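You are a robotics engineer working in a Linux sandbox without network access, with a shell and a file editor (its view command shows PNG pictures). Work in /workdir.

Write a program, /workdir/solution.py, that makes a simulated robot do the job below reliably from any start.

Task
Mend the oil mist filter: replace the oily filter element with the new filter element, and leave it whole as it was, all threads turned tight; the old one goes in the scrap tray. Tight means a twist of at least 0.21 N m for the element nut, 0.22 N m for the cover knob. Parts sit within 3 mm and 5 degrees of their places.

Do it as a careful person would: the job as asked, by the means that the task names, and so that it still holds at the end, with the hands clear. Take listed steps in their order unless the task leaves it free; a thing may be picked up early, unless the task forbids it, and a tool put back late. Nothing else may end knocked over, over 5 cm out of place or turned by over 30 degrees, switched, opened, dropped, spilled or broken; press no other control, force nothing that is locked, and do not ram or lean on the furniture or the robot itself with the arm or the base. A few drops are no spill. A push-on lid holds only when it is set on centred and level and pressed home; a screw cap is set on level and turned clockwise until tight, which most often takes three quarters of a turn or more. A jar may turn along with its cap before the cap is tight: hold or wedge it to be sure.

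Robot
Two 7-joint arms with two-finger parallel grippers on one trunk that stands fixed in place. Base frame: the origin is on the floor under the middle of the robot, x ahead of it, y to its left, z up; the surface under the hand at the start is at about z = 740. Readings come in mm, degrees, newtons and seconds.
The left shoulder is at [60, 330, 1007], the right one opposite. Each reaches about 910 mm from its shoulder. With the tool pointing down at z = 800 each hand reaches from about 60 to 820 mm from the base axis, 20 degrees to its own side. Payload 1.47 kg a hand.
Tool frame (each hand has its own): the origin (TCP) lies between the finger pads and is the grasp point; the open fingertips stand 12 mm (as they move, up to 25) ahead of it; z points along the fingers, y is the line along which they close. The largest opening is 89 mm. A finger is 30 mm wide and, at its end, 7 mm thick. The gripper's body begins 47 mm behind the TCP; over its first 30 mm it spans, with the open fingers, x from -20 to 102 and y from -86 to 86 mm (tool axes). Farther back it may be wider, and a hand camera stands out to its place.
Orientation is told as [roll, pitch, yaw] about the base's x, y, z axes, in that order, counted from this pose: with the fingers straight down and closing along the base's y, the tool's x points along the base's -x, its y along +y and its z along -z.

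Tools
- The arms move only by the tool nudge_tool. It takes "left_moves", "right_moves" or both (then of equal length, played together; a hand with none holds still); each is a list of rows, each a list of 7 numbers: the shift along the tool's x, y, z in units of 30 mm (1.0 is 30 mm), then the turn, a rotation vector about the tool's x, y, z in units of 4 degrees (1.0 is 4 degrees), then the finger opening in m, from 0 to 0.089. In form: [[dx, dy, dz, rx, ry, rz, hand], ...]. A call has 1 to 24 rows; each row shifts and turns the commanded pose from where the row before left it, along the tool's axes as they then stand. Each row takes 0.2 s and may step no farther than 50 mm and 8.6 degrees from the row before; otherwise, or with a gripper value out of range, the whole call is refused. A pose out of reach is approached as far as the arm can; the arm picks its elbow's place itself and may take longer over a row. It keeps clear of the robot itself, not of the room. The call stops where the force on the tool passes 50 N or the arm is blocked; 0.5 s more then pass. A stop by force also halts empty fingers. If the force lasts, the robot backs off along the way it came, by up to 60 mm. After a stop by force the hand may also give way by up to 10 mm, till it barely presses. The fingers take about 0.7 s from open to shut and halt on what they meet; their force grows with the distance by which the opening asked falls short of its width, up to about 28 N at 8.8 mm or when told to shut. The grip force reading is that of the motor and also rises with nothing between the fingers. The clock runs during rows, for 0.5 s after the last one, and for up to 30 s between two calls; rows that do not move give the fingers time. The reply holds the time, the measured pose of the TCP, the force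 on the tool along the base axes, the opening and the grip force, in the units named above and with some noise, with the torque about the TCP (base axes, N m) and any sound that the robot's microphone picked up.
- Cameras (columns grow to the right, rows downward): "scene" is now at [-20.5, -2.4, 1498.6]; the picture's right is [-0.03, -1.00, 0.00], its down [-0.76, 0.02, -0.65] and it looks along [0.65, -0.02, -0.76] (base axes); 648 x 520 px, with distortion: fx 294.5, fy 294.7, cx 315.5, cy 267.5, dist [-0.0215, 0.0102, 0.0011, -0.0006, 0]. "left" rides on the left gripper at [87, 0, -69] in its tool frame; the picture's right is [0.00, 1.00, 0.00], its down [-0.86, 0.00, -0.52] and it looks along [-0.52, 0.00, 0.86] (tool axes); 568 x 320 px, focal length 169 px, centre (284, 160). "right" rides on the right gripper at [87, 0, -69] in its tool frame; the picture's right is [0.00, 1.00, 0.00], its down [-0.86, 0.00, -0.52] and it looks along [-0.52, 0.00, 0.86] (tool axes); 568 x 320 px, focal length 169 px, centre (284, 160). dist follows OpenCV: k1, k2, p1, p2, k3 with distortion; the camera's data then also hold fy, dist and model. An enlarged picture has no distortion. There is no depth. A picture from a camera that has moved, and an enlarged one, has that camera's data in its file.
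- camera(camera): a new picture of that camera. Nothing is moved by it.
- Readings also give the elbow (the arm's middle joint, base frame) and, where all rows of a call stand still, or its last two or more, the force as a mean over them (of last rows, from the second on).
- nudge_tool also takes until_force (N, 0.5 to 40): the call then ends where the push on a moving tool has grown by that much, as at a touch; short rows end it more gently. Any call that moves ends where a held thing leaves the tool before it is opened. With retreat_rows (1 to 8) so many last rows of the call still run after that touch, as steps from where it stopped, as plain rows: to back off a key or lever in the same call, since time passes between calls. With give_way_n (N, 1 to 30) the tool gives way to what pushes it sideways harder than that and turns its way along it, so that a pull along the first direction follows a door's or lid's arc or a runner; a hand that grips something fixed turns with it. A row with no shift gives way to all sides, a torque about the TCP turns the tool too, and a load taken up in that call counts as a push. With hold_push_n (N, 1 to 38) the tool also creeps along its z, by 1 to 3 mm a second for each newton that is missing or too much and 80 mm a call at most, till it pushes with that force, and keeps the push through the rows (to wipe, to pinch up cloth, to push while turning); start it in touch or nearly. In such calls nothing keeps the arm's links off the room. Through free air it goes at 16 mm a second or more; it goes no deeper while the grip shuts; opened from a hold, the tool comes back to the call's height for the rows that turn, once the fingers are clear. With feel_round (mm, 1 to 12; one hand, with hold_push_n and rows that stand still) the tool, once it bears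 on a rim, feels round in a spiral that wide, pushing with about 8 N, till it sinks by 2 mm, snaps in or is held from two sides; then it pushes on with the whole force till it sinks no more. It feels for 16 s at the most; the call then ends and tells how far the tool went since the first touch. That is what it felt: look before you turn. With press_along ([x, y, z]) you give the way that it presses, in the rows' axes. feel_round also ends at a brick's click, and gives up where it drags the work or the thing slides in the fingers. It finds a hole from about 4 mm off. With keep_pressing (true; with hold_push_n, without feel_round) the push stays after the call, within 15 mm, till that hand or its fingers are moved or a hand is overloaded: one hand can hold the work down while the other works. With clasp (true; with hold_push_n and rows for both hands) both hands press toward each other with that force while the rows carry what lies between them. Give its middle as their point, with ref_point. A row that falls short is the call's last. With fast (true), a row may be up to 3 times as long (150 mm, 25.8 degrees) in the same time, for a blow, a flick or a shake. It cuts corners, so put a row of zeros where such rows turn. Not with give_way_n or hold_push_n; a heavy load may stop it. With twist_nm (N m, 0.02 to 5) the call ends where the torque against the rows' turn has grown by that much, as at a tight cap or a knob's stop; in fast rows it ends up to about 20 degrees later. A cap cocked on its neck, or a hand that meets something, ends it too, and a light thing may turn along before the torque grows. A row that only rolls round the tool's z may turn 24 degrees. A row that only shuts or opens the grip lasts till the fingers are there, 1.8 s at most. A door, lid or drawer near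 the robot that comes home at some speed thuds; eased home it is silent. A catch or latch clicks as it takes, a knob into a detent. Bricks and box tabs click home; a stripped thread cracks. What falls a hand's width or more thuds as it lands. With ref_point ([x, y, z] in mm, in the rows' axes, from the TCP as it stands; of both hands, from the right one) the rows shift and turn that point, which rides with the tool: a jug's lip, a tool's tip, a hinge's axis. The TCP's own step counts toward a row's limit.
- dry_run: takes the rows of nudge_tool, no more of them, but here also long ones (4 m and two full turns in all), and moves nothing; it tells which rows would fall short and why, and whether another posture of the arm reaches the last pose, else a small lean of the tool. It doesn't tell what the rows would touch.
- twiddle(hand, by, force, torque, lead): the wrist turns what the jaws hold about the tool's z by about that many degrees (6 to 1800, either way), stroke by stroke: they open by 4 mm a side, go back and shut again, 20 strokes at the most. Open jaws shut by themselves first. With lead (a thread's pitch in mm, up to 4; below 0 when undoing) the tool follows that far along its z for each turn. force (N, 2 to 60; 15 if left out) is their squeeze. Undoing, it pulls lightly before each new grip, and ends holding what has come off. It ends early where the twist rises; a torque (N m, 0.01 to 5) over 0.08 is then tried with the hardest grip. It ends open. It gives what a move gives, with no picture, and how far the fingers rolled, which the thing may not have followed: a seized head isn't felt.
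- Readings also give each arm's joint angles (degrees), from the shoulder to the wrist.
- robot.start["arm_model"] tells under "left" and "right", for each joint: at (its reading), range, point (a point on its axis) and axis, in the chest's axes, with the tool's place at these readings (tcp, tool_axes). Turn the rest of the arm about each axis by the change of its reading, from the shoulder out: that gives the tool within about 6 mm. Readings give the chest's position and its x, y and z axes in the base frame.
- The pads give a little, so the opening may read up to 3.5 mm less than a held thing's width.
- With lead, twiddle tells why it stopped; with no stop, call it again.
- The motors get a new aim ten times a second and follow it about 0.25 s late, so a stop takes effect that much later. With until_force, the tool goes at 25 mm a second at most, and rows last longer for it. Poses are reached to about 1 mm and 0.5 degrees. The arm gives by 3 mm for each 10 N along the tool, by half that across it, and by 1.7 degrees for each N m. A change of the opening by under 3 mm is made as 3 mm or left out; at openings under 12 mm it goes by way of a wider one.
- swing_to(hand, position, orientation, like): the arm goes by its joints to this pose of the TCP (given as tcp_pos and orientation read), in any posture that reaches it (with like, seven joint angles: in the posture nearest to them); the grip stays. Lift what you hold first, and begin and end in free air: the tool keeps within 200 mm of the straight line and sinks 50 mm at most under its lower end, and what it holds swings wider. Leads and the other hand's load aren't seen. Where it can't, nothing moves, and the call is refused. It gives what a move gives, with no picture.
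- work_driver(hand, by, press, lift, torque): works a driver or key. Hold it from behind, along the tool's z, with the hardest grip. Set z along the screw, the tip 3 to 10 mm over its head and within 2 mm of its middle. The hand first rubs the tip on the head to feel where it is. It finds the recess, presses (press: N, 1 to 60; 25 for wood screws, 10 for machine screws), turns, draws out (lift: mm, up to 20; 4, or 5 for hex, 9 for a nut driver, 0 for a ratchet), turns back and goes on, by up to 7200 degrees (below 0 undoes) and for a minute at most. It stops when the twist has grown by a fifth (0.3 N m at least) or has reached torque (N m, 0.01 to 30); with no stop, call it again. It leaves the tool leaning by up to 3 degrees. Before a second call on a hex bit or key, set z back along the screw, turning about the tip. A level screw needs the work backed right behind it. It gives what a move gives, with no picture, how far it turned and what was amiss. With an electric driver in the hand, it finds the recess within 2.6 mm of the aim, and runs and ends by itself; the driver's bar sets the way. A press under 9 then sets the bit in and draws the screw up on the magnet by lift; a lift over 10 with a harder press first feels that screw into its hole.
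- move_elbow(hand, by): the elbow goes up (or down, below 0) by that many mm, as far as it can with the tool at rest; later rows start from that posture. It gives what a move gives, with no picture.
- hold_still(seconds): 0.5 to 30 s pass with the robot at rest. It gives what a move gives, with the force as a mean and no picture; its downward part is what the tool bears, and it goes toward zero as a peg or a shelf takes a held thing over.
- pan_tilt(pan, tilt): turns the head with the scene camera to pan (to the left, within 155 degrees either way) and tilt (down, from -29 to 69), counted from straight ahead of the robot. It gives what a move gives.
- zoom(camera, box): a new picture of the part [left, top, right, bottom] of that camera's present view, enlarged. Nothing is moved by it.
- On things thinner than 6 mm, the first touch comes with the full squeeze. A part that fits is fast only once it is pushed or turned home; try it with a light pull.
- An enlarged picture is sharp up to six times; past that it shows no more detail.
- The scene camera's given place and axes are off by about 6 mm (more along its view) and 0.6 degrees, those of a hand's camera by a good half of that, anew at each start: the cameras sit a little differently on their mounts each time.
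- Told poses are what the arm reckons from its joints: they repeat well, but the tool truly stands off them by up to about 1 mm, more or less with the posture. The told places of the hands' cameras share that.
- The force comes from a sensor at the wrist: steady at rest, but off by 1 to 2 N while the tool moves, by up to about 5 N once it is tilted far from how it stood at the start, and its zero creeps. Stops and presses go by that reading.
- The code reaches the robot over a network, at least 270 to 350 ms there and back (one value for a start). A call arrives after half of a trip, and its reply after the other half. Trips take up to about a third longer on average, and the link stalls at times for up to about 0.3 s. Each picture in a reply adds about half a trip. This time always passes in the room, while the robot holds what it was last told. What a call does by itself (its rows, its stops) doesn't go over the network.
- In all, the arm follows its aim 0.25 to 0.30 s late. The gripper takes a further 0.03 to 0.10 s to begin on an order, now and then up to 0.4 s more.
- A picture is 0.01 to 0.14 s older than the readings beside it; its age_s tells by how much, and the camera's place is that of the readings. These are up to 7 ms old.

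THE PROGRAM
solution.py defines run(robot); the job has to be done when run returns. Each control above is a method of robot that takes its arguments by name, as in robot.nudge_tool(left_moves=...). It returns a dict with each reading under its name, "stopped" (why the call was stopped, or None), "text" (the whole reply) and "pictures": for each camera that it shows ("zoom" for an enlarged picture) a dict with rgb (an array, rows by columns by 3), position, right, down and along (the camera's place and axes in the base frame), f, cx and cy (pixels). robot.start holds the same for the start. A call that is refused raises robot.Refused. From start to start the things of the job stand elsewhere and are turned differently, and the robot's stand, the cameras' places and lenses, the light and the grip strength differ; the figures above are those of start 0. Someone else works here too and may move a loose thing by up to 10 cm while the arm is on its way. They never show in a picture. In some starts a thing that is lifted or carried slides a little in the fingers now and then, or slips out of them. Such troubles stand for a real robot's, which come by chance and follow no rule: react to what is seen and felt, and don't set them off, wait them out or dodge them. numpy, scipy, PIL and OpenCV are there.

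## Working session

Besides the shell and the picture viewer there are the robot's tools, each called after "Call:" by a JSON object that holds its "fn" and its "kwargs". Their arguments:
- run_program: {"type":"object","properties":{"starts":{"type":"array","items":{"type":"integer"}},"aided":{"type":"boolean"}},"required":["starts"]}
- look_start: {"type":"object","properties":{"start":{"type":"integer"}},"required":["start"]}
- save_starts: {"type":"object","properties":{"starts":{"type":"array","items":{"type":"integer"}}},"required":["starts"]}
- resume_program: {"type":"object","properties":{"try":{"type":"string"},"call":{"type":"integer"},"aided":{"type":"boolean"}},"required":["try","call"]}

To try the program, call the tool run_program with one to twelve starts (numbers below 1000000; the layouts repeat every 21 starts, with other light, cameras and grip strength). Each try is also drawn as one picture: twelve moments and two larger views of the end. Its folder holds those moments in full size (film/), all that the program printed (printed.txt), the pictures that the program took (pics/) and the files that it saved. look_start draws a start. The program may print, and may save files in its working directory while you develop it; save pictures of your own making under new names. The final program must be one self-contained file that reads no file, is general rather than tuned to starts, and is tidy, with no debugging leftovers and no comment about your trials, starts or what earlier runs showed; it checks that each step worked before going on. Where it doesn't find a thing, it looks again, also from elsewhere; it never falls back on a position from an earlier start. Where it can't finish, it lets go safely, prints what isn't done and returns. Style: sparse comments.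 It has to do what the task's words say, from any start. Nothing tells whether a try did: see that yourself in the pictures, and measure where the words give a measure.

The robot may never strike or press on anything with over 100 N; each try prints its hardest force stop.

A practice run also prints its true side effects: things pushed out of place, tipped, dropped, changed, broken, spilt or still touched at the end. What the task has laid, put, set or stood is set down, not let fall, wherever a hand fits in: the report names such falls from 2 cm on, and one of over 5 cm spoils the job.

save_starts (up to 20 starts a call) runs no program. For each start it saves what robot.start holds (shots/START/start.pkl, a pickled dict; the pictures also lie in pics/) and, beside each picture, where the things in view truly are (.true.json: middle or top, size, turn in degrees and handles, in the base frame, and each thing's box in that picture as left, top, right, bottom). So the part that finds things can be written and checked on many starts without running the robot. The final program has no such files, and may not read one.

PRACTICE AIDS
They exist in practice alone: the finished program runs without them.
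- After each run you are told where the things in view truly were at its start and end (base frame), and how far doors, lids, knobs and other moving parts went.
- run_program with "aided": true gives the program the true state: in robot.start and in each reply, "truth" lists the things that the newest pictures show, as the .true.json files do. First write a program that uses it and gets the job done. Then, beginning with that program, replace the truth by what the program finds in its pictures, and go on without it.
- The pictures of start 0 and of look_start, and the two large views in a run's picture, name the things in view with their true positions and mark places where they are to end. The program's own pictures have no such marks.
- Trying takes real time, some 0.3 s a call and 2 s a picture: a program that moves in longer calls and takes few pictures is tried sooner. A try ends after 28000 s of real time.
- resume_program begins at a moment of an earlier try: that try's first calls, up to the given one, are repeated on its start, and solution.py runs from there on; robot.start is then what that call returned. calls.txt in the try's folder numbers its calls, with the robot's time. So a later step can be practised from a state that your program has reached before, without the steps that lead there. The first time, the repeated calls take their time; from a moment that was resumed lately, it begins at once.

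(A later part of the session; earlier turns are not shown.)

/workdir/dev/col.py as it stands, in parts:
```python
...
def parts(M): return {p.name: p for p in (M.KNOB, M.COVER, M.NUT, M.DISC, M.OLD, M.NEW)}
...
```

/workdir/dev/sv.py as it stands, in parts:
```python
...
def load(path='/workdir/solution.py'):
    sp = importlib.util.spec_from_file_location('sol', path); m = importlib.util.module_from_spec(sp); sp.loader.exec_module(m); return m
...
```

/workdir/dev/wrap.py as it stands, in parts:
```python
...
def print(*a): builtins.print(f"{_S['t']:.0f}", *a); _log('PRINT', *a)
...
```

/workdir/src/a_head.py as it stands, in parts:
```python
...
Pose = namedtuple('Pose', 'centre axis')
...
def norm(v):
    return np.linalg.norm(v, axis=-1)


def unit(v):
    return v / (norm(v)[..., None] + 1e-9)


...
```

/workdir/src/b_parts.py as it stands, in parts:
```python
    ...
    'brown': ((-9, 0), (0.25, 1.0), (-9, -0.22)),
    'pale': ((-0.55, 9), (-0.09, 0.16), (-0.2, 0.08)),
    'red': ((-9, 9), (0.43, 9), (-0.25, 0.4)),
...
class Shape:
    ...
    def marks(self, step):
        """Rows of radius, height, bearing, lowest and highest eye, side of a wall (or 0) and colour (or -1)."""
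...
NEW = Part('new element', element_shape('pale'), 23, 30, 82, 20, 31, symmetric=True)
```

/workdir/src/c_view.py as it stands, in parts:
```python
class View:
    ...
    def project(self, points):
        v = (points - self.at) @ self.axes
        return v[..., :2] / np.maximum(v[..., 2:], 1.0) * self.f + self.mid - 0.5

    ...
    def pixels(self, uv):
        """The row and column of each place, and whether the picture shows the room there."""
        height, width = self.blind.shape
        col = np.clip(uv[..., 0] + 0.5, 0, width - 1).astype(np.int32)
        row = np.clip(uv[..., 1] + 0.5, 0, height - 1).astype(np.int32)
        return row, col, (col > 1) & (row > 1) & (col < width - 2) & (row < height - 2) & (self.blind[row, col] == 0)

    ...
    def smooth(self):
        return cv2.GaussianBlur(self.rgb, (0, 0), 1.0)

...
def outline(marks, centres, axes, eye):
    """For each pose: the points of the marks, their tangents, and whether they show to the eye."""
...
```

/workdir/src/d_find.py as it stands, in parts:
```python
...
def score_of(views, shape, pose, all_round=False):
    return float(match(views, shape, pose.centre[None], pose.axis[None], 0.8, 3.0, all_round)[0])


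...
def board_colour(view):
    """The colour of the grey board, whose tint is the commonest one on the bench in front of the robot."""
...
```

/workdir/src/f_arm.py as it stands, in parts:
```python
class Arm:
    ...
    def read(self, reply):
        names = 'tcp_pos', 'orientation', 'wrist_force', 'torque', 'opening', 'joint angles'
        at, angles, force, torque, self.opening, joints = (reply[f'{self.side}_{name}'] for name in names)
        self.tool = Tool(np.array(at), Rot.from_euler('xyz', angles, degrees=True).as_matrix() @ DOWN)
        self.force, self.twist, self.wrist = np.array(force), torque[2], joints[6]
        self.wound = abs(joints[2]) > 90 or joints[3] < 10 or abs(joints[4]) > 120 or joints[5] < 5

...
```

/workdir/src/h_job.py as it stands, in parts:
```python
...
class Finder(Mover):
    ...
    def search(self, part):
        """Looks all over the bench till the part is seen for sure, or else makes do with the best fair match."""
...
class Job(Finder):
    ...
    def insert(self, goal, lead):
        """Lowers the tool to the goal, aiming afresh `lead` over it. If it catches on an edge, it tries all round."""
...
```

```bash
cd /workdir; cat > dev/col5.py <<'E'
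import sys, glob, pickle, collections, numpy as np
sys.path.insert(0, 'dev'); from col import *
np.set_printoptions(precision=2, suppress=True); NAME = {'oily element': 'oily filter element', 'new element': 'new filter element'}; tiles = []
for d in sorted(sum((glob.glob(f'runs/{r}_start*') for r in sys.argv[1:]), [])):
    try: log = pickle.load(open(d + '/log.pkl', 'rb'))
    except Exception: continue
    white = S.board_colour(mk(S, log[1], np.ones(3))); k = 0
    for l in open(d + '/log.txt'):
        m = re.search(r' pic (\d+)$', l)
        if m: k = int(m[1])
        m = re.search(r'= any_pose \(\. \. \.\) (cover knob|new element) \[.*?-> P\[(.*?)\] a\[(.*?)\]', l)
        if m and np.allclose(log[k]['white'], log[1]['white']):
            name, c, a = m[1], vec(m[2]), S.unit(vec(m[3])); part = parts(S)[name]
            o = [o for o in log[k]['truth'] if o['name'] == NAME.get(name, name)]
            true = bool(o) and np.linalg.norm(c - o[0]['centre']) < 10
            if name == 'cover knob' and true: continue
            vo = [mk(O, log[j], log[j]['white']) for j in (k - 2, k - 1, k)]; vn = [mk(S, log[j], white) for j in (k - 2, k - 1, k)]
            so, sn = O.score_of(vo, parts(O)[name].shape, O.Pose(c, a), True), S.score_of(vn, part.shape, S.Pose(c, a), True)
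            if (name == 'cover knob' and sn > 0.33) or (name == 'new element' and sn < so - 0.03):
                v = vn[-1]; marks = part.shape.marks(2.0); marks = marks[:, marks[6] == marks[6].max()]
                pts, _, shows = (x[0] for x in S.outline(marks, c[None], a[None], v.at)); row, col, ok = v.pixels(v.project(pts)); ok &= shows
                r, g, b = np.log((v.smooth[row, col] + 4) / (white + 4))[ok].T
                print(d[5:], name, c, a, o and o[0]['centre'], 'old %.2f new %.2f' % (so, sn), *(np.percentile(x, [10, 50, 90]) for x in ((r + g + b) / 3, r - g, b - g)))
                u = v.project(c); tiles.append(np.clip(cv2.getRectSubPix(v.rgb, (200, 200), (float(u[0]), float(u[1]))) * 1.3, 0, 255).astype(np.uint8)[..., ::-1])
tiles = tiles[:18]; tiles += [np.zeros_like(tiles[0])] * (-len(tiles) % 6)
cv2.imwrite('/tmp/m.png', np.vstack([np.hstack(tiles[k:k + 6]) for k in range(0, len(tiles), 6)]))
E
python3 dev/col5.py 014 015 019 020 022 029 2>&1 | tail -20
```

```text
    return _quantile_unchecked(
        a, q, axis, out, overwrite_input, method, keepdims, weights)
    return _ureduce(a,
                    func=_quantile_ureduce_func,
    ...<5 lines>...
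                    overwrite_input=overwrite_input,
                    method=method)
    r = func(a, **kwargs)
    result = _quantile(arr,
                       quantiles=q,
    ...<2 lines>...
                       out=out,
                       weights=wgt)
    slices_having_nans = np.isnan(arr[-1, ...])
                                  ~~~^^^^^^^^^
IndexError: index -1 is out of bounds for axis 0 with size 0
```

View /tmp/m.png

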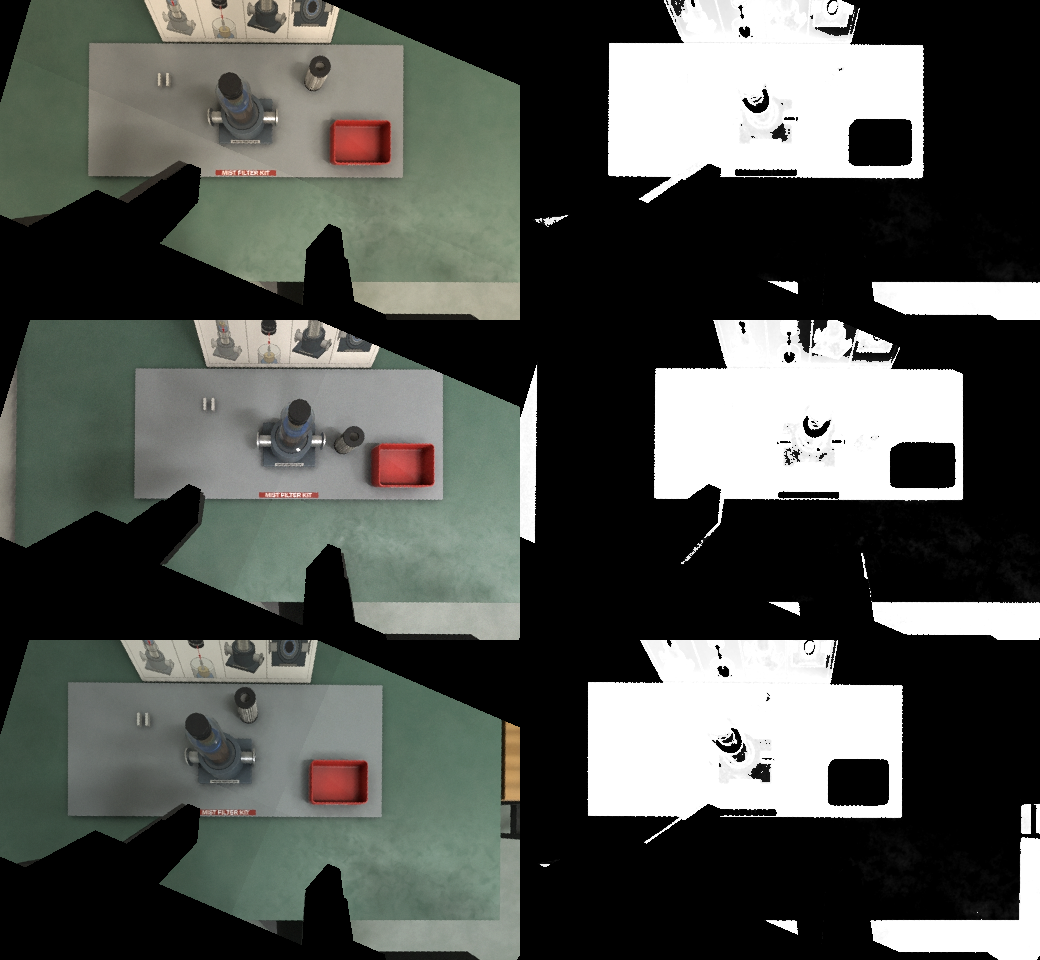

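```bash
cd /workdir; sed -i "s/\*(np.percentile(x, \[10, 50, 90\]) for x in ((r + g + b) \/ 3, r - g, b - g)))/*(np.percentile(x, [10, 50, 90]) for x in ((r + g + b) \/ 3, r - g, b - g) if len(x)))/" dev/col5.py; python3 dev/col5.py 014 015 019 020 022 029 2>&1 | tail -20
```

```text
014_start4 new element [808.6   1.3 778.9] [-0.  0.  1.] [809.0, 1.0, 780.0] old 0.47 new 0.33
019_start14 cover knob [881.7 -24.1 805.5] [-0.95  0.25  0.2 ] [290.0, 3.0, 750.0] old 0.35 new 0.36 [-1.06 -0.82 -0.22] [-0.04 -0.01  0.05] [-0.04  0.    0.05]
019_start5 cover knob [826.   29.1 790. ] [-0.62  0.02  0.79] [175.0, 53.0, 749.0] old 0.35 new 0.37 [-1.03 -0.67 -0.33] [-0.06 -0.03  0.03] [-0.01  0.02  0.03]
019_start8 cover knob [932.2  26.9 804.7] [-0.97  0.21  0.09] [-853.0, 879.0, 19.0] old 0.37 new 0.40 [-1.07 -0.83 -0.26] [-0.04 -0.02  0.03] [-0.02  0.    0.03]
```

View /tmp/m.png

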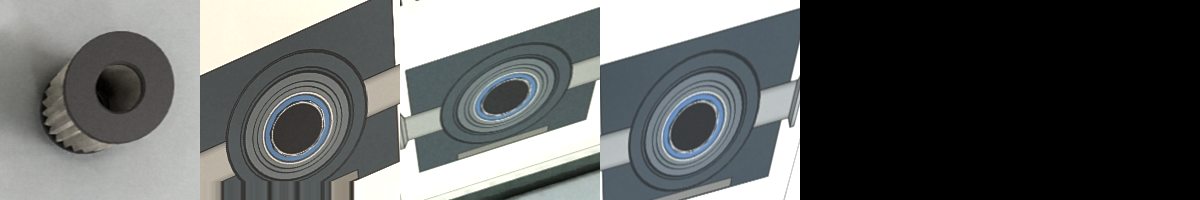

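```bash
cd /workdir; cat > dev/col6.py <<'E'
import sys, pickle, numpy as np
sys.path.insert(0, 'dev'); from col import *
np.set_printoptions(precision=2, suppress=True)
d = 'runs/014_start4'; log = pickle.load(open(d + '/log.pkl', 'rb')); white = S.board_colour(mk(S, log[1], np.ones(3))); print(white, log[2]['white'], log[0]['tag'], log[1]['tag'], log[0]['p'], log[1]['p'])
for l in open(d + '/log.txt'):
    m = re.search(r' pic (\d+)$', l)
    if m: k = int(m[1])
    if re.search(r'= any_pose \(\. \. \.\) new element', l): break
c, a = np.array([808.6, 1.3, 778.9]), S.UP
for j in (k - 2, k - 1, k):
    v = mk(S, log[j], white); marks = S.NEW.shape.marks(2.0)
    for ci in (0, 4):
        mm = marks[:, marks[6] == ci]; pts, _, shows = (x[0] for x in S.outline(mm, c[None], a[None], v.at)); row, col, ok = v.pixels(v.project(pts)); ok &= shows
        r, g, b = np.log((v.smooth[row, col] + 4) / (white + 4))[ok].T
        print(j, list(S.COLOURS)[ci], ok.sum(), *(np.percentile(x, [10, 50, 90]) for x in ((r + g + b) / 3, r - g, b - g) if len(x)))
E
python3 dev/col6.py
```

```text
[151.91 152.59 150.23] [124.82 122.03 119.36]   [ 519.8  132.3 1069.8] [ 519.8  132.3 1069.8]
36 black 26 [-1.15 -1.13 -1.12] [0.02 0.03 0.04] [-0.03 -0.02 -0.01]
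36 pale 14 [-0.69 -0.6  -0.4 ] [0.03 0.04 0.05] [-0.07 -0.05 -0.04]
37 black 26 [-1.1  -1.07 -1.04] [0.02 0.03 0.04] [-0.03 -0.02 -0.01]
37 pale 0
38 black 26 [-0.96 -0.91 -0.84] [0.02 0.03 0.04] [-0.02 -0.01  0.  ]
38 pale 0
```

```bash
cd /workdir; sed -i "s/'pale': ((-0.55, 9)/'pale': ((-0.8, 9)/" src/b_parts.py; ./build.sh
cat > dev/sv5.py <<'E'
import sys,numpy as np
np.set_printoptions(precision=2,suppress=True,linewidth=200)
R=[]
for l in sys.stdin:
    try: R.append([float(x) for x in l.split()])
    except: print(l.strip())
R=np.array(R); print(len(R),'views')
for k,n in enumerate('score second fx fy bx by bhalf byaw'.split(),2): print(n,np.percentile(R[:,k],[0,5,50,95,100]))
print('worst spread per layout: tray, new', max(np.ptp(R[R[:,0]%21==l][:,10:14],axis=0).max() for l in range(21)), max(np.ptp(R[R[:,0]%21==l][:,14:],axis=0).max() for l in range(21)))
E
(python3 dev/sv3.py 021 029 033 019 015 > /tmp/a.txt 2>&1 & python3 dev/sv3.py 022 030 032 020 012 014 > /tmp/b.txt 2>&1; wait); cat /tmp/a.txt /tmp/b.txt | python3 dev/sv5.py
```

```text
1580 lines
FAIL runs/033_start63018 False True
124 views
score [0.16 0.18 0.24 0.27 0.28]
second [0.04 0.05 0.06 0.08 0.08]
fx [-7.   -4.85  0.    4.    6.  ]
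fy [-7. -4.  0.  5.  7.]
bx [22.5 25.  30.  35.  40. ]
by [-10.    -6.25   1.25   6.25  11.25]
bhalf [378.75 382.5  388.75 393.56 396.25]
byaw [-0. -0. -0. -0. -0.]
worst spread per layout: tray, new 13.75 13.0
```

```bash
cd /workdir; python3 dev/col4.py 014 015 019 020 022 029 2>&1 | grep element; python3 - <<'E'
import sys, pickle, numpy as np
sys.path.insert(0, 'dev'); from col import *
for d in ('014_start4','022_start2104','029_start3063','029_start3091'):
    log = pickle.load(open('runs/'+d+'/log.pkl','rb')); print(d, *(S.board_colour(mk(S, log[j], np.ones(3))).round() for j in (0,1)))
E
awk 'length > 120' solution.py | wc -l; python3 -m pyflakes solution.py 2>&1 | head
```

```text
('element nut', np.False_) 56 old [0.06 0.09 0.15] new [0.06 0.09 0.15] change [-0.01  0.01]
('element nut', np.True_) 81 old [0.41 0.54 0.64] new [0.41 0.54 0.64] change [-0.02  0.01]
('new element', np.True_) 12 old [0.42 0.46 0.54] new [0.42 0.46 0.54] change [-0.02  0.05]
('oily element', np.True_) 8 old [0.27 0.46 0.52] new [0.26 0.46 0.52] change [-0.01  0.04]
014_start4 [126. 127. 125.] [152. 153. 150.]
022_start2104 [136. 138. 143.] [133. 135. 140.]
029_start3063 [126. 139. 145.] [126. 139. 146.]
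029_start3091 [ 91.  99. 107.] [ 98. 107. 115.]
0
python3.13: No module named pyflakes
```

```bash
cd /workdir; cp solution.py /tmp/solution_v2.py; rm -rf /tmp/src_v2; cp -r src /tmp/src_v2; md5sum solution.py
```

```text
1f4808f3f5e57b6dcb39e343408a5628  solution.py
```

Call:
{"fn": "run_program", "kwargs": {"starts": [63018,84000,84004,84005,84008,84009,84010,84013,84016,84017,84018,84020]}}

```text
start 63018: the program ran to its end; ended at 798 s after 380 calls; force stops 0; side effects: none; picture: runs/034_start63018/film.png
truly, at the start (base frame, mm): new filter element middle [808.0, 174.0, 780.0], turned -155.0 degrees; pressure disc middle [690.0, 230.0, 866.0], turned -90.0 degrees; filter cover middle [690.0, 230.0, 850.0], turned -90.0 degrees; element nut middle [690.0, 230.0, 878.0], turned -90.0 degrees; cover knob middle [690.0, 230.0, 908.0], turned -90.0 degrees; oily filter element middle [690.0, 230.0, 832.0], turned -90.0 degrees; scrap top [635.0, -40.0, 754.0], turned -90.0 degrees; scrap tray middle [635.0, -40.0, 767.0], turned -90.0 degrees
truly, at the end (base frame, mm): new filter element middle [690.0, 230.0, 832.0], turned -151.0 degrees; pressure disc middle [690.0, 230.0, 866.0], turned -70.0 degrees; filter cover middle [702.0, 73.0, 798.0], turned -103.0 degrees; element nut middle [690.0, 230.0, 878.0], turned 14.0 degrees; cover knob middle [622.0, 359.0, 760.0], turned 15.0 degrees; oily filter element middle [633.0, -39.0, 784.0], turned -114.0 degrees; scrap top [635.0, -40.0, 754.0], turned -90.0 degrees
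pressure disc: it slipped out of the fingers
Stopped: there is no way to get at the filter cover. Not done: fit the filter cover; fit the cover knob.

start 84000: the program ran to its end; ended at 894 s after 418 calls; force stops 0; side effects: none; picture: runs/034_start84000/film.png
truly, at the start (base frame, mm): new filter element middle [687.0, -18.0, 780.0], turned 30.0 degrees; pressure disc middle [590.0, 180.0, 866.0], turned -90.0 degrees; filter cover middle [590.0, 180.0, 850.0], turned -90.0 degrees; element nut middle [590.0, 180.0, 878.0], turned -90.0 degrees; cover knob middle [590.0, 180.0, 908.0], turned -90.0 degrees; oily filter element middle [590.0, 180.0, 832.0], turned -90.0 degrees; scrap top [535.0, -90.0, 754.0], turned -90.0 degrees; mist filter housing middle [590.0, 180.0, 828.0], turned -90.0 degrees
truly, at the end (base frame, mm): new filter element middle [589.0, 181.0, 832.0], turned 42.0 degrees; pressure disc middle [590.0, 181.0, 866.0], turned -90.0 degrees; filter cover middle [589.0, 180.0, 850.0], turned -90.0 degrees; element nut middle [590.0, 180.0, 878.0], turned -2.0 degrees; cover knob middle [590.0, 180.0, 908.0], turned 113.0 degrees; oily filter element middle [534.0, -89.0, 784.0], turned -130.0 degrees; scrap top [535.0, -90.0, 754.0], turned -90.0 degrees
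The filter is mended. Tightened: element nut 0.29 N m, cover knob 0.31 N m.

start 84004: the program ran to its end; ended at 946 s after 434 calls; force stops 0; side effects: none; picture: runs/034_start84004/film.png
truly, at the start (base frame, mm): new filter element middle [808.0, -9.0, 780.0], turned 155.0 degrees; pressure disc middle [690.0, 130.0, 866.0], turned -90.0 degrees; filter cover middle [690.0, 130.0, 850.0], turned -90.0 degrees; element nut middle [690.0, 130.0, 878.0], turned -90.0 degrees; cover knob middle [690.0, 130.0, 908.0], turned -90.0 degrees; oily filter element middle [690.0, 130.0, 832.0], turned -90.0 degrees; scrap top [635.0, -140.0, 754.0], turned -90.0 degrees
truly, at the end (base frame, mm): new filter element middle [690.0, 131.0, 832.0], turned 141.0 degrees; pressure disc middle [690.0, 130.0, 866.0], turned -90.0 degrees; filter cover middle [690.0, 130.0, 850.0], turned -90.0 degrees; element nut middle [690.0, 131.0, 878.0], turned -9.0 degrees; cover knob middle [690.0, 131.0, 908.0], turned 105.0 degrees; oily filter element middle [635.0, -140.0, 784.0], turned -141.0 degrees; scrap top [635.0, -140.0, 754.0], turned -90.0 degrees
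The filter is mended. Tightened: element nut 0.28 N m, cover knob 0.32 N m.

start 84005: the program ran to its end; ended at 871 s after 405 calls; force stops 0; side effects: none; picture: runs/034_start84005/film.png
truly, at the start (base frame, mm): new filter element middle [691.0, 147.0, 780.0], turned -95.0 degrees; pressure disc middle [590.0, 180.0, 866.0], turned -90.0 degrees; filter cover middle [590.0, 180.0, 850.0], turned -90.0 degrees; element nut middle [590.0, 180.0, 878.0], turned -90.0 degrees; cover knob middle [590.0, 180.0, 908.0], turned -90.0 degrees; oily filter element middle [590.0, 180.0, 832.0], turned -90.0 degrees; scrap top [535.0, -90.0, 754.0], turned -90.0 degrees; scrap tray middle [535.0, -90.0, 767.0], turned -90.0 degrees
truly, at the end (base frame, mm): new filter element middle [589.0, 180.0, 832.0], turned -95.0 degrees; pressure disc middle [589.0, 179.0, 866.0], turned -90.0 degrees; filter cover middle [589.0, 179.0, 850.0], turned -92.0 degrees; element nut middle [590.0, 180.0, 878.0], turned 47.0 degrees; cover knob middle [590.0, 180.0, 908.0], turned 106.0 degrees; oily filter element middle [535.0, -89.0, 784.0], turned -130.0 degrees; scrap top [535.0, -90.0, 754.0], turned -90.0 degrees
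The filter is mended. Tightened: element nut 0.30 N m, cover knob 0.39 N m.

start 84008: the program ran to its end; ended at 931 s after 425 calls; force stops 0; side effects: none; picture: runs/034_start84008/film.png
truly, at the start (base frame, mm): new filter element middle [815.0, -27.0, 780.0], turned 41.0 degrees; pressure disc middle [690.0, 180.0, 866.0], turned -90.0 degrees; filter cover middle [690.0, 180.0, 850.0], turned -90.0 degrees; element nut middle [690.0, 180.0, 878.0], turned -90.0 degrees; cover knob middle [690.0, 180.0, 908.0], turned -90.0 degrees; oily filter element middle [690.0, 180.0, 832.0], turned -90.0 degrees; scrap top [646.0, 16.0, 754.0], turned 25.0 degrees; mist filter housing middle [690.0, 180.0, 828.0], turned -90.0 degrees
truly, at the end (base frame, mm): new filter element middle [690.0, 181.0, 832.0], turned 68.0 degrees; pressure disc middle [689.0, 181.0, 866.0], turned -91.0 degrees; filter cover middle [689.0, 181.0, 850.0], turned -90.0 degrees; element nut middle [690.0, 181.0, 878.0], turned 162.0 degrees; cover knob middle [690.0, 181.0, 908.0], turned 106.0 degrees; oily filter element middle [648.0, 17.0, 784.0], turned -105.0 degrees; scrap top [646.0, 16.0, 754.0], turned 25.0 degrees
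The filter is mended. Tightened: element nut 0.30 N m, cover knob 0.33 N m.

start 84009: the program ran to its end; ended at 944 s after 446 calls; force stops 0; side effects: none; picture: runs/034_start84009/film.png
truly, at the start (base frame, mm): new filter element middle [725.0, -49.0, 780.0], turned 8.0 degrees; pressure disc middle [590.0, 80.0, 866.0], turned -90.0 degrees; filter cover middle [590.0, 80.0, 850.0], turned -90.0 degrees; element nut middle [590.0, 80.0, 878.0], turned -90.0 degrees; cover knob middle [590.0, 80.0, 908.0], turned -90.0 degrees; oily filter element middle [590.0, 80.0, 832.0], turned -90.0 degrees; scrap top [544.0, -102.0, 754.0], turned -176.0 degrees; scrap tray middle [544.0, -102.0, 767.0], turned -176.0 degrees
truly, at the end (base frame, mm): new filter element middle [589.0, 81.0, 832.0], turned -16.0 degrees; pressure disc middle [589.0, 81.0, 866.0], turned -57.0 degrees; filter cover middle [589.0, 81.0, 850.0], turned -90.0 degrees; element nut middle [590.0, 81.0, 878.0], turned 36.0 degrees; cover knob middle [590.0, 81.0, 908.0], turned 98.0 degrees; oily filter element middle [544.0, -101.0, 784.0], turned -122.0 degrees; scrap top [544.0, -102.0, 754.0], turned -176.0 degrees
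pressure disc: it slipped out of the fingers
The filter is mended. Tightened: element nut 0.31 N m, cover knob 0.38 N m.

start 84010: the program ran to its end; ended at 896 s after 431 calls; force stops 0; side effects: none; picture: runs/034_start84010/film.png
truly, at the start (base frame, mm): new filter element middle [691.0, -56.0, 780.0], turned -114.0 degrees; pressure disc middle [690.0, 80.0, 866.0], turned -90.0 degrees; filter cover middle [690.0, 80.0, 850.0], turned -90.0 degrees; element nut middle [690.0, 80.0, 878.0], turned -90.0 degrees; cover knob middle [690.0, 80.0, 908.0], turned -90.0 degrees; oily filter element middle [690.0, 80.0, 832.0], turned -90.0 degrees; scrap top [635.0, -190.0, 754.0], turned -90.0 degrees
truly, at the end (base frame, mm): new filter element middle [689.0, 81.0, 832.0], turned -104.0 degrees; pressure disc middle [691.0, 81.0, 866.0], turned -89.0 degrees; filter cover middle [689.0, 81.0, 850.0], turned -90.0 degrees; element nut middle [690.0, 81.0, 878.0], turned 4.0 degrees; cover knob middle [690.0, 81.0, 908.0], turned 108.0 degrees; oily filter element middle [636.0, -188.0, 784.0], turned -140.0 degrees; scrap top [635.0, -189.0, 754.0], turned -90.0 degrees
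The filter is mended. Tightened: element nut 0.29 N m, cover knob 0.30 N m.

start 84013: the program ran to its end; ended at 979 s after 453 calls; force stops 0; side effects: none; picture: runs/034_start84013/film.png
truly, at the start (base frame, mm): new filter element middle [845.0, 8.0, 780.0], turned 107.0 degrees; pressure disc middle [690.0, 180.0, 866.0], turned -90.0 degrees; filter cover middle [690.0, 180.0, 850.0], turned -90.0 degrees; element nut middle [690.0, 180.0, 878.0], turned -90.0 degrees; cover knob middle [690.0, 180.0, 908.0], turned -90.0 degrees; oily filter element middle [690.0, 180.0, 832.0], turned -90.0 degrees; scrap top [635.0, -90.0, 754.0], turned -90.0 degrees
truly, at the end (base frame, mm): new filter element middle [689.0, 180.0, 832.0], turned 86.0 degrees; pressure disc middle [688.0, 180.0, 866.0], turned -90.0 degrees; filter cover middle [689.0, 180.0, 850.0], turned -88.0 degrees; element nut middle [689.0, 180.0, 878.0], turned 145.0 degrees; cover knob middle [689.0, 180.0, 908.0], turned 100.0 degrees; oily filter element middle [635.0, -90.0, 784.0], turned -113.0 degrees; scrap top [635.0, -90.0, 754.0], turned -90.0 degrees
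The filter is mended. Tightened: element nut 0.26 N m, cover knob 0.45 N m.

start 84016: the program ran to its end; ended at 907 s after 426 calls; force stops 0; side effects: none; picture: runs/034_start84016/film.png
truly, at the start (base frame, mm): new filter element middle [790.0, 14.0, 780.0], turned 146.0 degrees; pressure disc middle [690.0, 180.0, 866.0], turned -90.0 degrees; filter cover middle [690.0, 180.0, 850.0], turned -90.0 degrees; element nut middle [690.0, 180.0, 878.0], turned -90.0 degrees; cover knob middle [690.0, 180.0, 908.0], turned -90.0 degrees; oily filter element middle [690.0, 180.0, 832.0], turned -90.0 degrees; scrap top [635.0, -90.0, 754.0], turned -90.0 degrees
truly, at the end (base frame, mm): new filter element middle [690.0, 181.0, 832.0], turned 131.0 degrees; pressure disc middle [690.0, 180.0, 866.0], turned -91.0 degrees; filter cover middle [689.0, 180.0, 850.0], turned -90.0 degrees; element nut middle [690.0, 180.0, 878.0], turned 42.0 degrees; cover knob middle [690.0, 180.0, 908.0], turned 102.0 degrees; oily filter element middle [636.0, -88.0, 784.0], turned -113.0 degrees; scrap top [635.0, -90.0, 754.0], turned -90.0 degrees
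The filter is mended. Tightened: element nut 0.27 N m, cover knob 0.38 N m.

start 84017: the program ran to its end; ended at 999 s after 476 calls; force stops 0; side effects: none; picture: runs/034_start84017/film.png
truly, at the start (base frame, mm): new filter element middle [817.0, -60.0, 780.0], turned -133.0 degrees; pressure disc middle [690.0, 130.0, 866.0], turned -90.0 degrees; filter cover middle [690.0, 130.0, 850.0], turned -90.0 degrees; element nut middle [690.0, 130.0, 878.0], turned -90.0 degrees; cover knob middle [690.0, 130.0, 908.0], turned -90.0 degrees; oily filter element middle [690.0, 130.0, 832.0], turned -90.0 degrees; scrap top [635.0, -46.0, 754.0], turned -118.0 degrees
truly, at the end (base frame, mm): new filter element middle [689.0, 129.0, 832.0], turned -132.0 degrees; pressure disc middle [690.0, 129.0, 866.0], turned -89.0 degrees; filter cover middle [689.0, 129.0, 850.0], turned -89.0 degrees; element nut middle [690.0, 130.0, 878.0], turned 57.0 degrees; cover knob middle [690.0, 130.0, 908.0], turned 103.0 degrees; oily filter element middle [635.0, -46.0, 784.0], turned -103.0 degrees; scrap top [635.0, -46.0, 754.0], turned -118.0 degrees
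element nut: it slipped out of the fingers
element nut: the fingers met something on the way to it
element nut: the fingers met something on the way to it
The filter is mended. Tightened: element nut 0.27 N m, cover knob 0.35 N m.

start 84018: the program ran to its end; ended at 916 s after 426 calls; force stops 0; side effects: none; picture: runs/034_start84018/film.png
truly, at the start (base frame, mm): new filter element middle [808.0, 174.0, 780.0], turned -155.0 degrees; pressure disc middle [690.0, 230.0, 866.0], turned -90.0 degrees; filter cover middle [690.0, 230.0, 850.0], turned -90.0 degrees; element nut middle [690.0, 230.0, 878.0], turned -90.0 degrees; cover knob middle [690.0, 230.0, 908.0], turned -90.0 degrees; oily filter element middle [690.0, 230.0, 832.0], turned -90.0 degrees; scrap top [635.0, -40.0, 754.0], turned -90.0 degrees; scrap tray middle [635.0, -40.0, 767.0], turned -90.0 degrees
truly, at the end (base frame, mm): new filter element middle [690.0, 229.0, 832.0], turned -152.0 degrees; pressure disc middle [691.0, 230.0, 866.0], turned -90.0 degrees; filter cover middle [690.0, 229.0, 850.0], turned -91.0 degrees; element nut middle [690.0, 230.0, 878.0], turned 25.0 degrees; cover knob middle [690.0, 230.0, 908.0], turned 104.0 degrees; oily filter element middle [637.0, -40.0, 784.0], turned -114.0 degrees; scrap top [635.0, -40.0, 754.0], turned -90.0 degrees
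The filter is mended. Tightened: element nut 0.26 N m, cover knob 0.35 N m.

start 84020: the program ran to its end; ended at 935 s after 432 calls; force stops 0; side effects: none; picture: runs/034_start84020/film.png
truly, at the start (base frame, mm): new filter element middle [739.0, 19.0, 780.0], turned -30.0 degrees; pressure disc middle [640.0, 130.0, 866.0], turned -90.0 degrees; filter cover middle [640.0, 130.0, 850.0], turned -90.0 degrees; element nut middle [640.0, 130.0, 878.0], turned -90.0 degrees; cover knob middle [640.0, 130.0, 908.0], turned -90.0 degrees; oily filter element middle [640.0, 130.0, 832.0], turned -90.0 degrees; scrap top [585.0, -140.0, 754.0], turned -90.0 degrees; scrap tray middle [585.0, -140.0, 767.0], turned -90.0 degrees
truly, at the end (base frame, mm): new filter element middle [639.0, 130.0, 832.0], turned -25.0 degrees; pressure disc middle [639.0, 130.0, 866.0], turned -89.0 degrees; filter cover middle [639.0, 129.0, 850.0], turned -90.0 degrees; element nut middle [639.0, 130.0, 878.0], turned 14.0 degrees; cover knob middle [639.0, 130.0, 908.0], turned 100.0 degrees; oily filter element middle [583.0, -138.0, 784.0], turned -52.0 degrees; scrap top [585.0, -140.0, 754.0], turned -90.0 degrees
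The filter is mended. Tightened: element nut 0.31 N m, cover knob 0.40 N m.
```

```bash
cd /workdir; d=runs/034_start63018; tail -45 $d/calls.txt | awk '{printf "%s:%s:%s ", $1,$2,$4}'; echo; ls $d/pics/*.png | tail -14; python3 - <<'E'
import cv2,glob,json,numpy as np
d='runs/034_start63018/pics/'
fs=sorted(glob.glob(d+'*.png'))[-12:]
ims=[]
for f in fs:
    im=cv2.imread(f); j=json.load(open(f[:-4]+'.json')); cv2.putText(im,f.split('/')[-1][:-4]+str(np.round(j['position']).astype(int)),(5,18),0,0.6,(0,255,255),2); ims.append(im)
cv2.imwrite('/tmp/m.png',np.vstack([np.hstack(ims[k:k+3]) for k in range(0,12,3)]))
E
```

```text
336:697.0:nudge_tool 337:698.4:nudge_tool 338:699.8:nudge_tool 339:701.2:nudge_tool 340:702.9:nudge_tool 341:704.4:nudge_tool 342:705.8:nudge_tool 343:708.0:nudge_tool 344:709.4:nudge_tool 345:710.9:nudge_tool 346:712.3:nudge_tool 347:713.8:nudge_tool 348:715.2:nudge_tool 349:717.4:nudge_tool 350:718.8:nudge_tool 351:720.3:nudge_tool 352:721.8:nudge_tool 353:723.8:nudge_tool 354:725.4:nudge_tool 355:727.9:nudge_tool 356:728.2:zoom 357:729.0:dry_run 358:732.3:nudge_tool 359:732.7:zoom 360:735.9:nudge_tool 361:736.2:zoom 362:742.6:nudge_tool 363:742.9:zoom 364:746.0:nudge_tool 365:746.3:zoom 366:758.4:nudge_tool 367:761.7:nudge_tool 368:765.8:swing_to 369:768.0:nudge_tool 370:768.3:camera 371:770.6:nudge_tool 372:770.9:zoom 373:776.1:nudge_tool 374:776.4:zoom 375:778.9:nudge_tool 376:779.2:zoom 377:792.2:nudge_tool 378:793.2:nudge_tool 379:794.3:nudge_tool 380:797.9:nudge_tool 
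runs/034_start63018/pics/310_zoom.png
runs/034_start63018/pics/315_zoom.png
runs/034_start63018/pics/325_zoom.png
runs/034_start63018/pics/327_zoom.png
runs/034_start63018/pics/348_zoom.png
runs/034_start63018/pics/405_zoom.png
runs/034_start63018/pics/408_zoom.png
runs/034_start63018/pics/410_zoom.png
runs/034_start63018/pics/413_zoom.png
runs/034_start63018/pics/415_zoom.png
runs/034_start63018/pics/420_right.png
runs/034_start63018/pics/422_zoom.png
runs/034_start63018/pics/424_zoom.png
runs/034_start63018/pics/426_zoom.png
```

View /tmp/m.png

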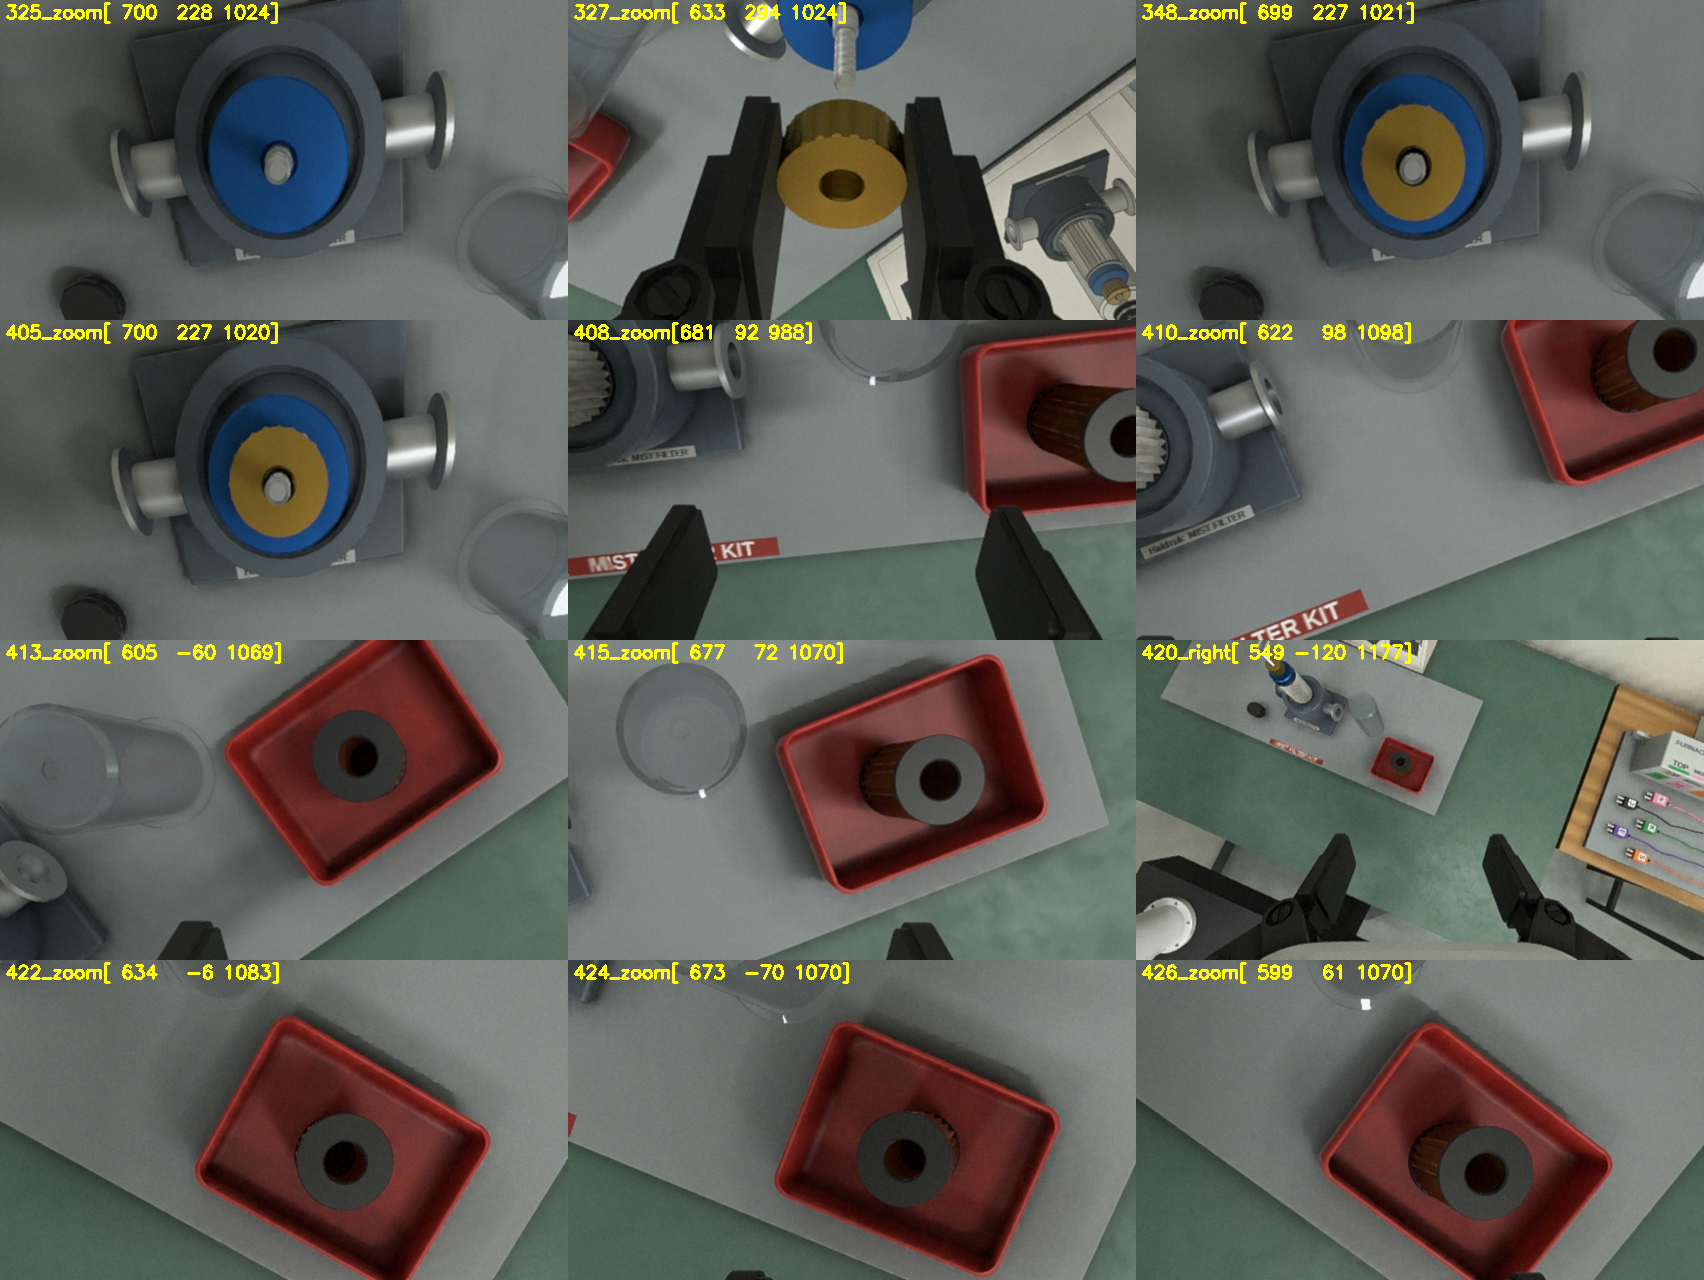

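View /workdir/runs/034_start63018/film.png

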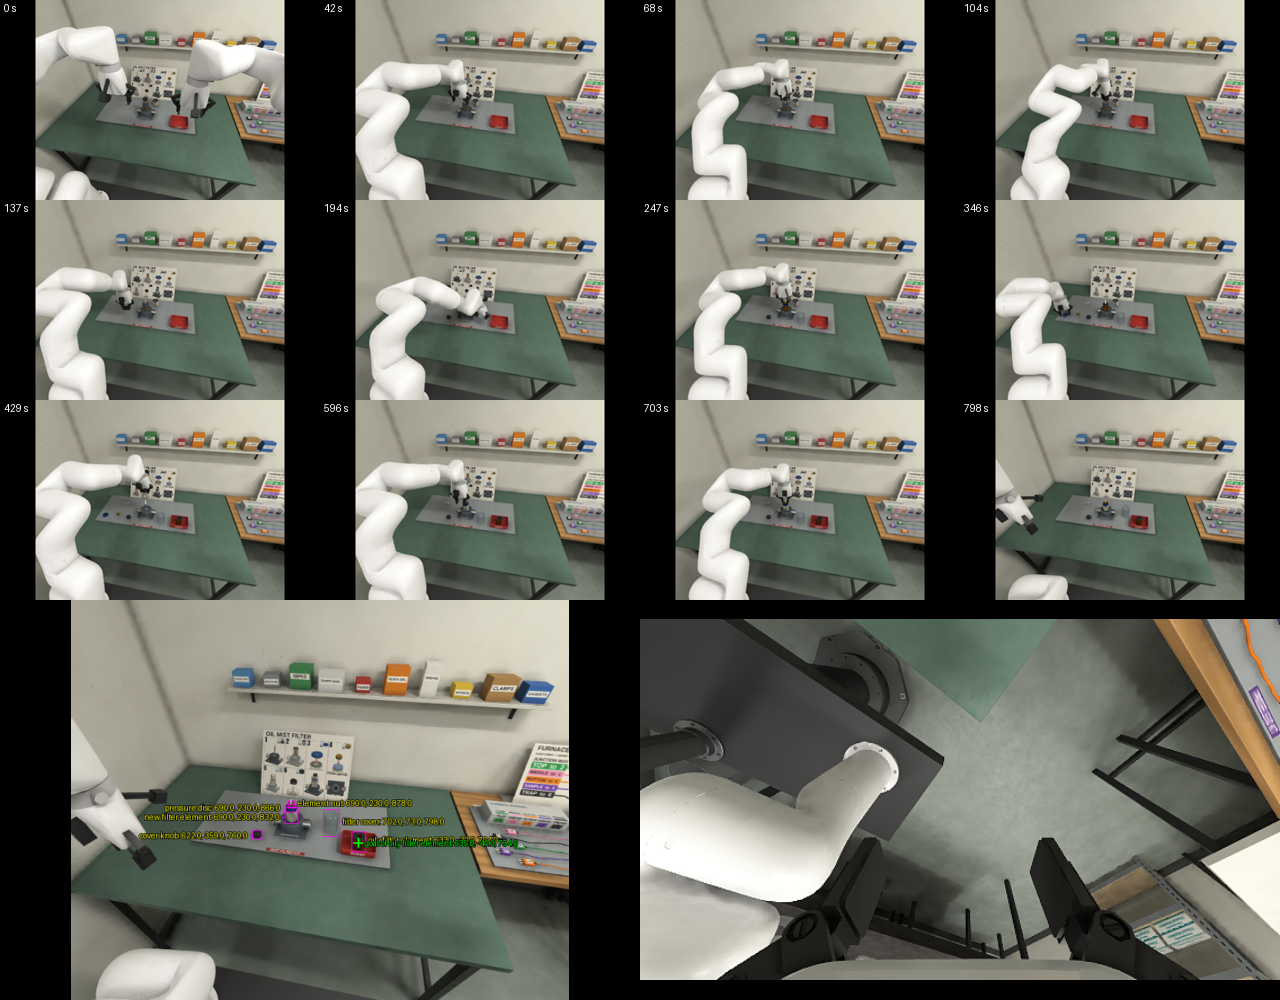

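```bash
cd /workdir; python3 - <<'E'
import glob,re,numpy as np
for f in sorted(sum((glob.glob(f'runs/{r}_*/log.txt') for r in ('012','015','019','020','022','029','032')),[])):
    L=open(f).read().split('\n'); slip=-999
    for i,l in enumerate(L):
        if 'PRINT' in l and 'slip' in l: slip=float(l.split()[0])
        m=re.search(r'> confirm (.*?) P\[(.*?)\] a\[(.*?)\]',l)
        if m:
            j=next((j for j in range(i,len(L)) if '< find' in L[j]),None)
            if j is None: continue
            n=re.search(r'P\[(.*?)\] a\[(.*?)\]',L[j]); a=np.array(m[2].split(),float); b=np.array(n[1].split(),float)
            if np.linalg.norm(a-b)>25 and float(l.split()[0])-slip>150:
                sub=[re.search(r'> (\w+)',x)[1] for x in L[i+1:j] if re.search(r'> (examine|search)',x)]
                sc=[re.search(r'-> \(([\d.]+)',x)[1] for x in L[i+1:j] if '< examine' in x]
                print(f.split('/')[1][:3],f.split('/')[1][9:],l.split()[0],m[1],a.round(),'->',b.round(),n[2],round(np.linalg.norm(a-b)),'search' in sub,sc,'dt',round(float(L[j].split()[0])-float(l.split()[0])))
E
cat dev/fault3.py
```

```text
_left = {KNOB: 1, NUT: 1, DISC: 2}
_rem = Job.remove
def _r(self, part, pose):
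    if not self.bench.on_rod(pose) and _left.get(part):
        _left[part] -= 1
        builtins.print(part.name, 'drag', self.drag(part, pose))
        return False
    return _rem(self, part, pose)
Job.remove = _r
def _sc(self, part, pose): raise Stuck('end of test')
Job.scrap = _scTraceback (most recent call last):
  File "<stdin>", line 13, in <module>
TypeError: 'NoneType' object is not subscriptable
```

```bash
cd /workdir; cat > dev/moved.py <<'E'
import glob,re,sys,numpy as np
n_all=0
for f in sorted(sum((glob.glob(f'runs/{r}_*/log.txt') for r in sys.argv[1:]),[])):
    L=open(f).read().split('\n'); slip=-999; n_all+=1
    for i,l in enumerate(L):
        if 'PRINT' in l and 'slip' in l: slip=float(l.split()[0])
        m=re.search(r'> confirm (.*?) P\[(.*?)\] a\[(.*?)\]',l)
        if m:
            j=next((j for j in range(i,len(L)) if '< find' in L[j]),None)
            if j is None: continue
            n=re.search(r'P\[(.*?)\] a\[(.*?)\]',L[j])
            if not n: continue
            a=np.array(m[2].split(),float); b=np.array(n[1].split(),float)
            if np.linalg.norm(a-b)>25 and float(l.split()[0])-slip>150:
                sub=[re.search(r'> (\w+)',x)[1] for x in L[i+1:j] if re.search(r'> (examine|search)',x)]
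                sc=[re.search(r'-> \(([\d.]+)',x)[1] for x in L[i+1:j] if '< examine' in x]
                t=re.search(r'TRUE \[(.*?)\]',L[j]); e=np.linalg.norm(np.array(t[1].split(','),float)-b).round() if t else None
                print(f.split('/')[1][:3],f.split('/')[1][9:],l.split()[0],m[1],a.round(),'->',b.round(),'err',e,round(np.linalg.norm(a-b)),'search' in sub,sc,'dt',round(float(L[j].split()[0])-float(l.split()[0])))
print(n_all,'tries')
E
python3 dev/moved.py 012 015 019 020 022 029 032
```

```text
Traceback (most recent call last):
  File "/workdir/dev/moved.py", line 16, in <module>
    sc=[re.search(r'-> \(([\d.]+)',x)[1] for x in L[i+1:j] if '< examine' in x]
        ~~~~~~~~~~~~~~~~~~~~~~~~~~~~~^^^
TypeError: 'NoneType' object is not subscriptable
```

```bash
cd /workdir; sed -i "s/sc=\[re.search(r'-> \\\\((\[\\\\d.\]+)',x)\[1\] for x in L\[i+1:j\] if '< examine' in x\]/sc=[x.split('->')[1][:6] for x in L[i+1:j] if '< examine' in x]/" dev/moved.py; grep -n 'sc=' dev/moved.py; python3 dev/moved.py 012 015 019 020 022 029 032
```

```text
16:                sc=[x.split('->')[1][:6] for x in L[i+1:j] if '< examine' in x]
012 17 408.0 new element [816. -60. 780.] -> [842. -16. 780.] err 2.0 51 True [' P[841'] dt 24
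015 10 661.0 cover knob [731. 134. 764.] -> [699. -55. 787.] err 449.0 193 True [' P[699'] dt 276
019 5 1016.7 cover knob [628. 231. 765.] -> [826.  29. 790.] err 653.0 284 True [' P[826'] dt 129
020 4 519.7 new element [806. -10. 780.] -> [838.  49. 780.] err 0.0 67 False [' (0.45'] dt 15
022 2101 668.7 filter cover [581.  39. 798.] -> [656.  43. 798.] err 0.0 75 False [' (0.38'] dt 15
022 2102 481.9 pressure disc [560. 359. 754.] -> [605. 387. 754.] err 0.0 53 False [' (0.59'] dt 17
022 2103 481.3 element nut [499. 298. 758.] -> [574. 318. 758.] err 1.0 77 True [' (0 P[', ' (0.62'] dt 23
022 2111 649.9 filter cover [562.  -0. 798.] -> [640.  10. 798.] err 0.0 79 False [' (0.45'] dt 17
029 3090 453.3 pressure disc [560. 400. 754.] -> [525. 349. 754.] err 1.0 62 True [' (0 P[', ' (0.60'] dt 26
029 3097 443.6 new element [691. -56. 780.] -> [750. -95. 780.] err 1.0 71 False [' (0.44'] dt 16
032 42003 485.2 element nut [501. 300. 758.] -> [593. 306. 758.] err 0.0 93 True [' (0 P[', ' (0.64'] dt 23
032 42019 399.6 new element [750. -76. 780.] -> [770. -28. 780.] err 1.0 52 False [' (0.48'] dt 15
74 tries
```

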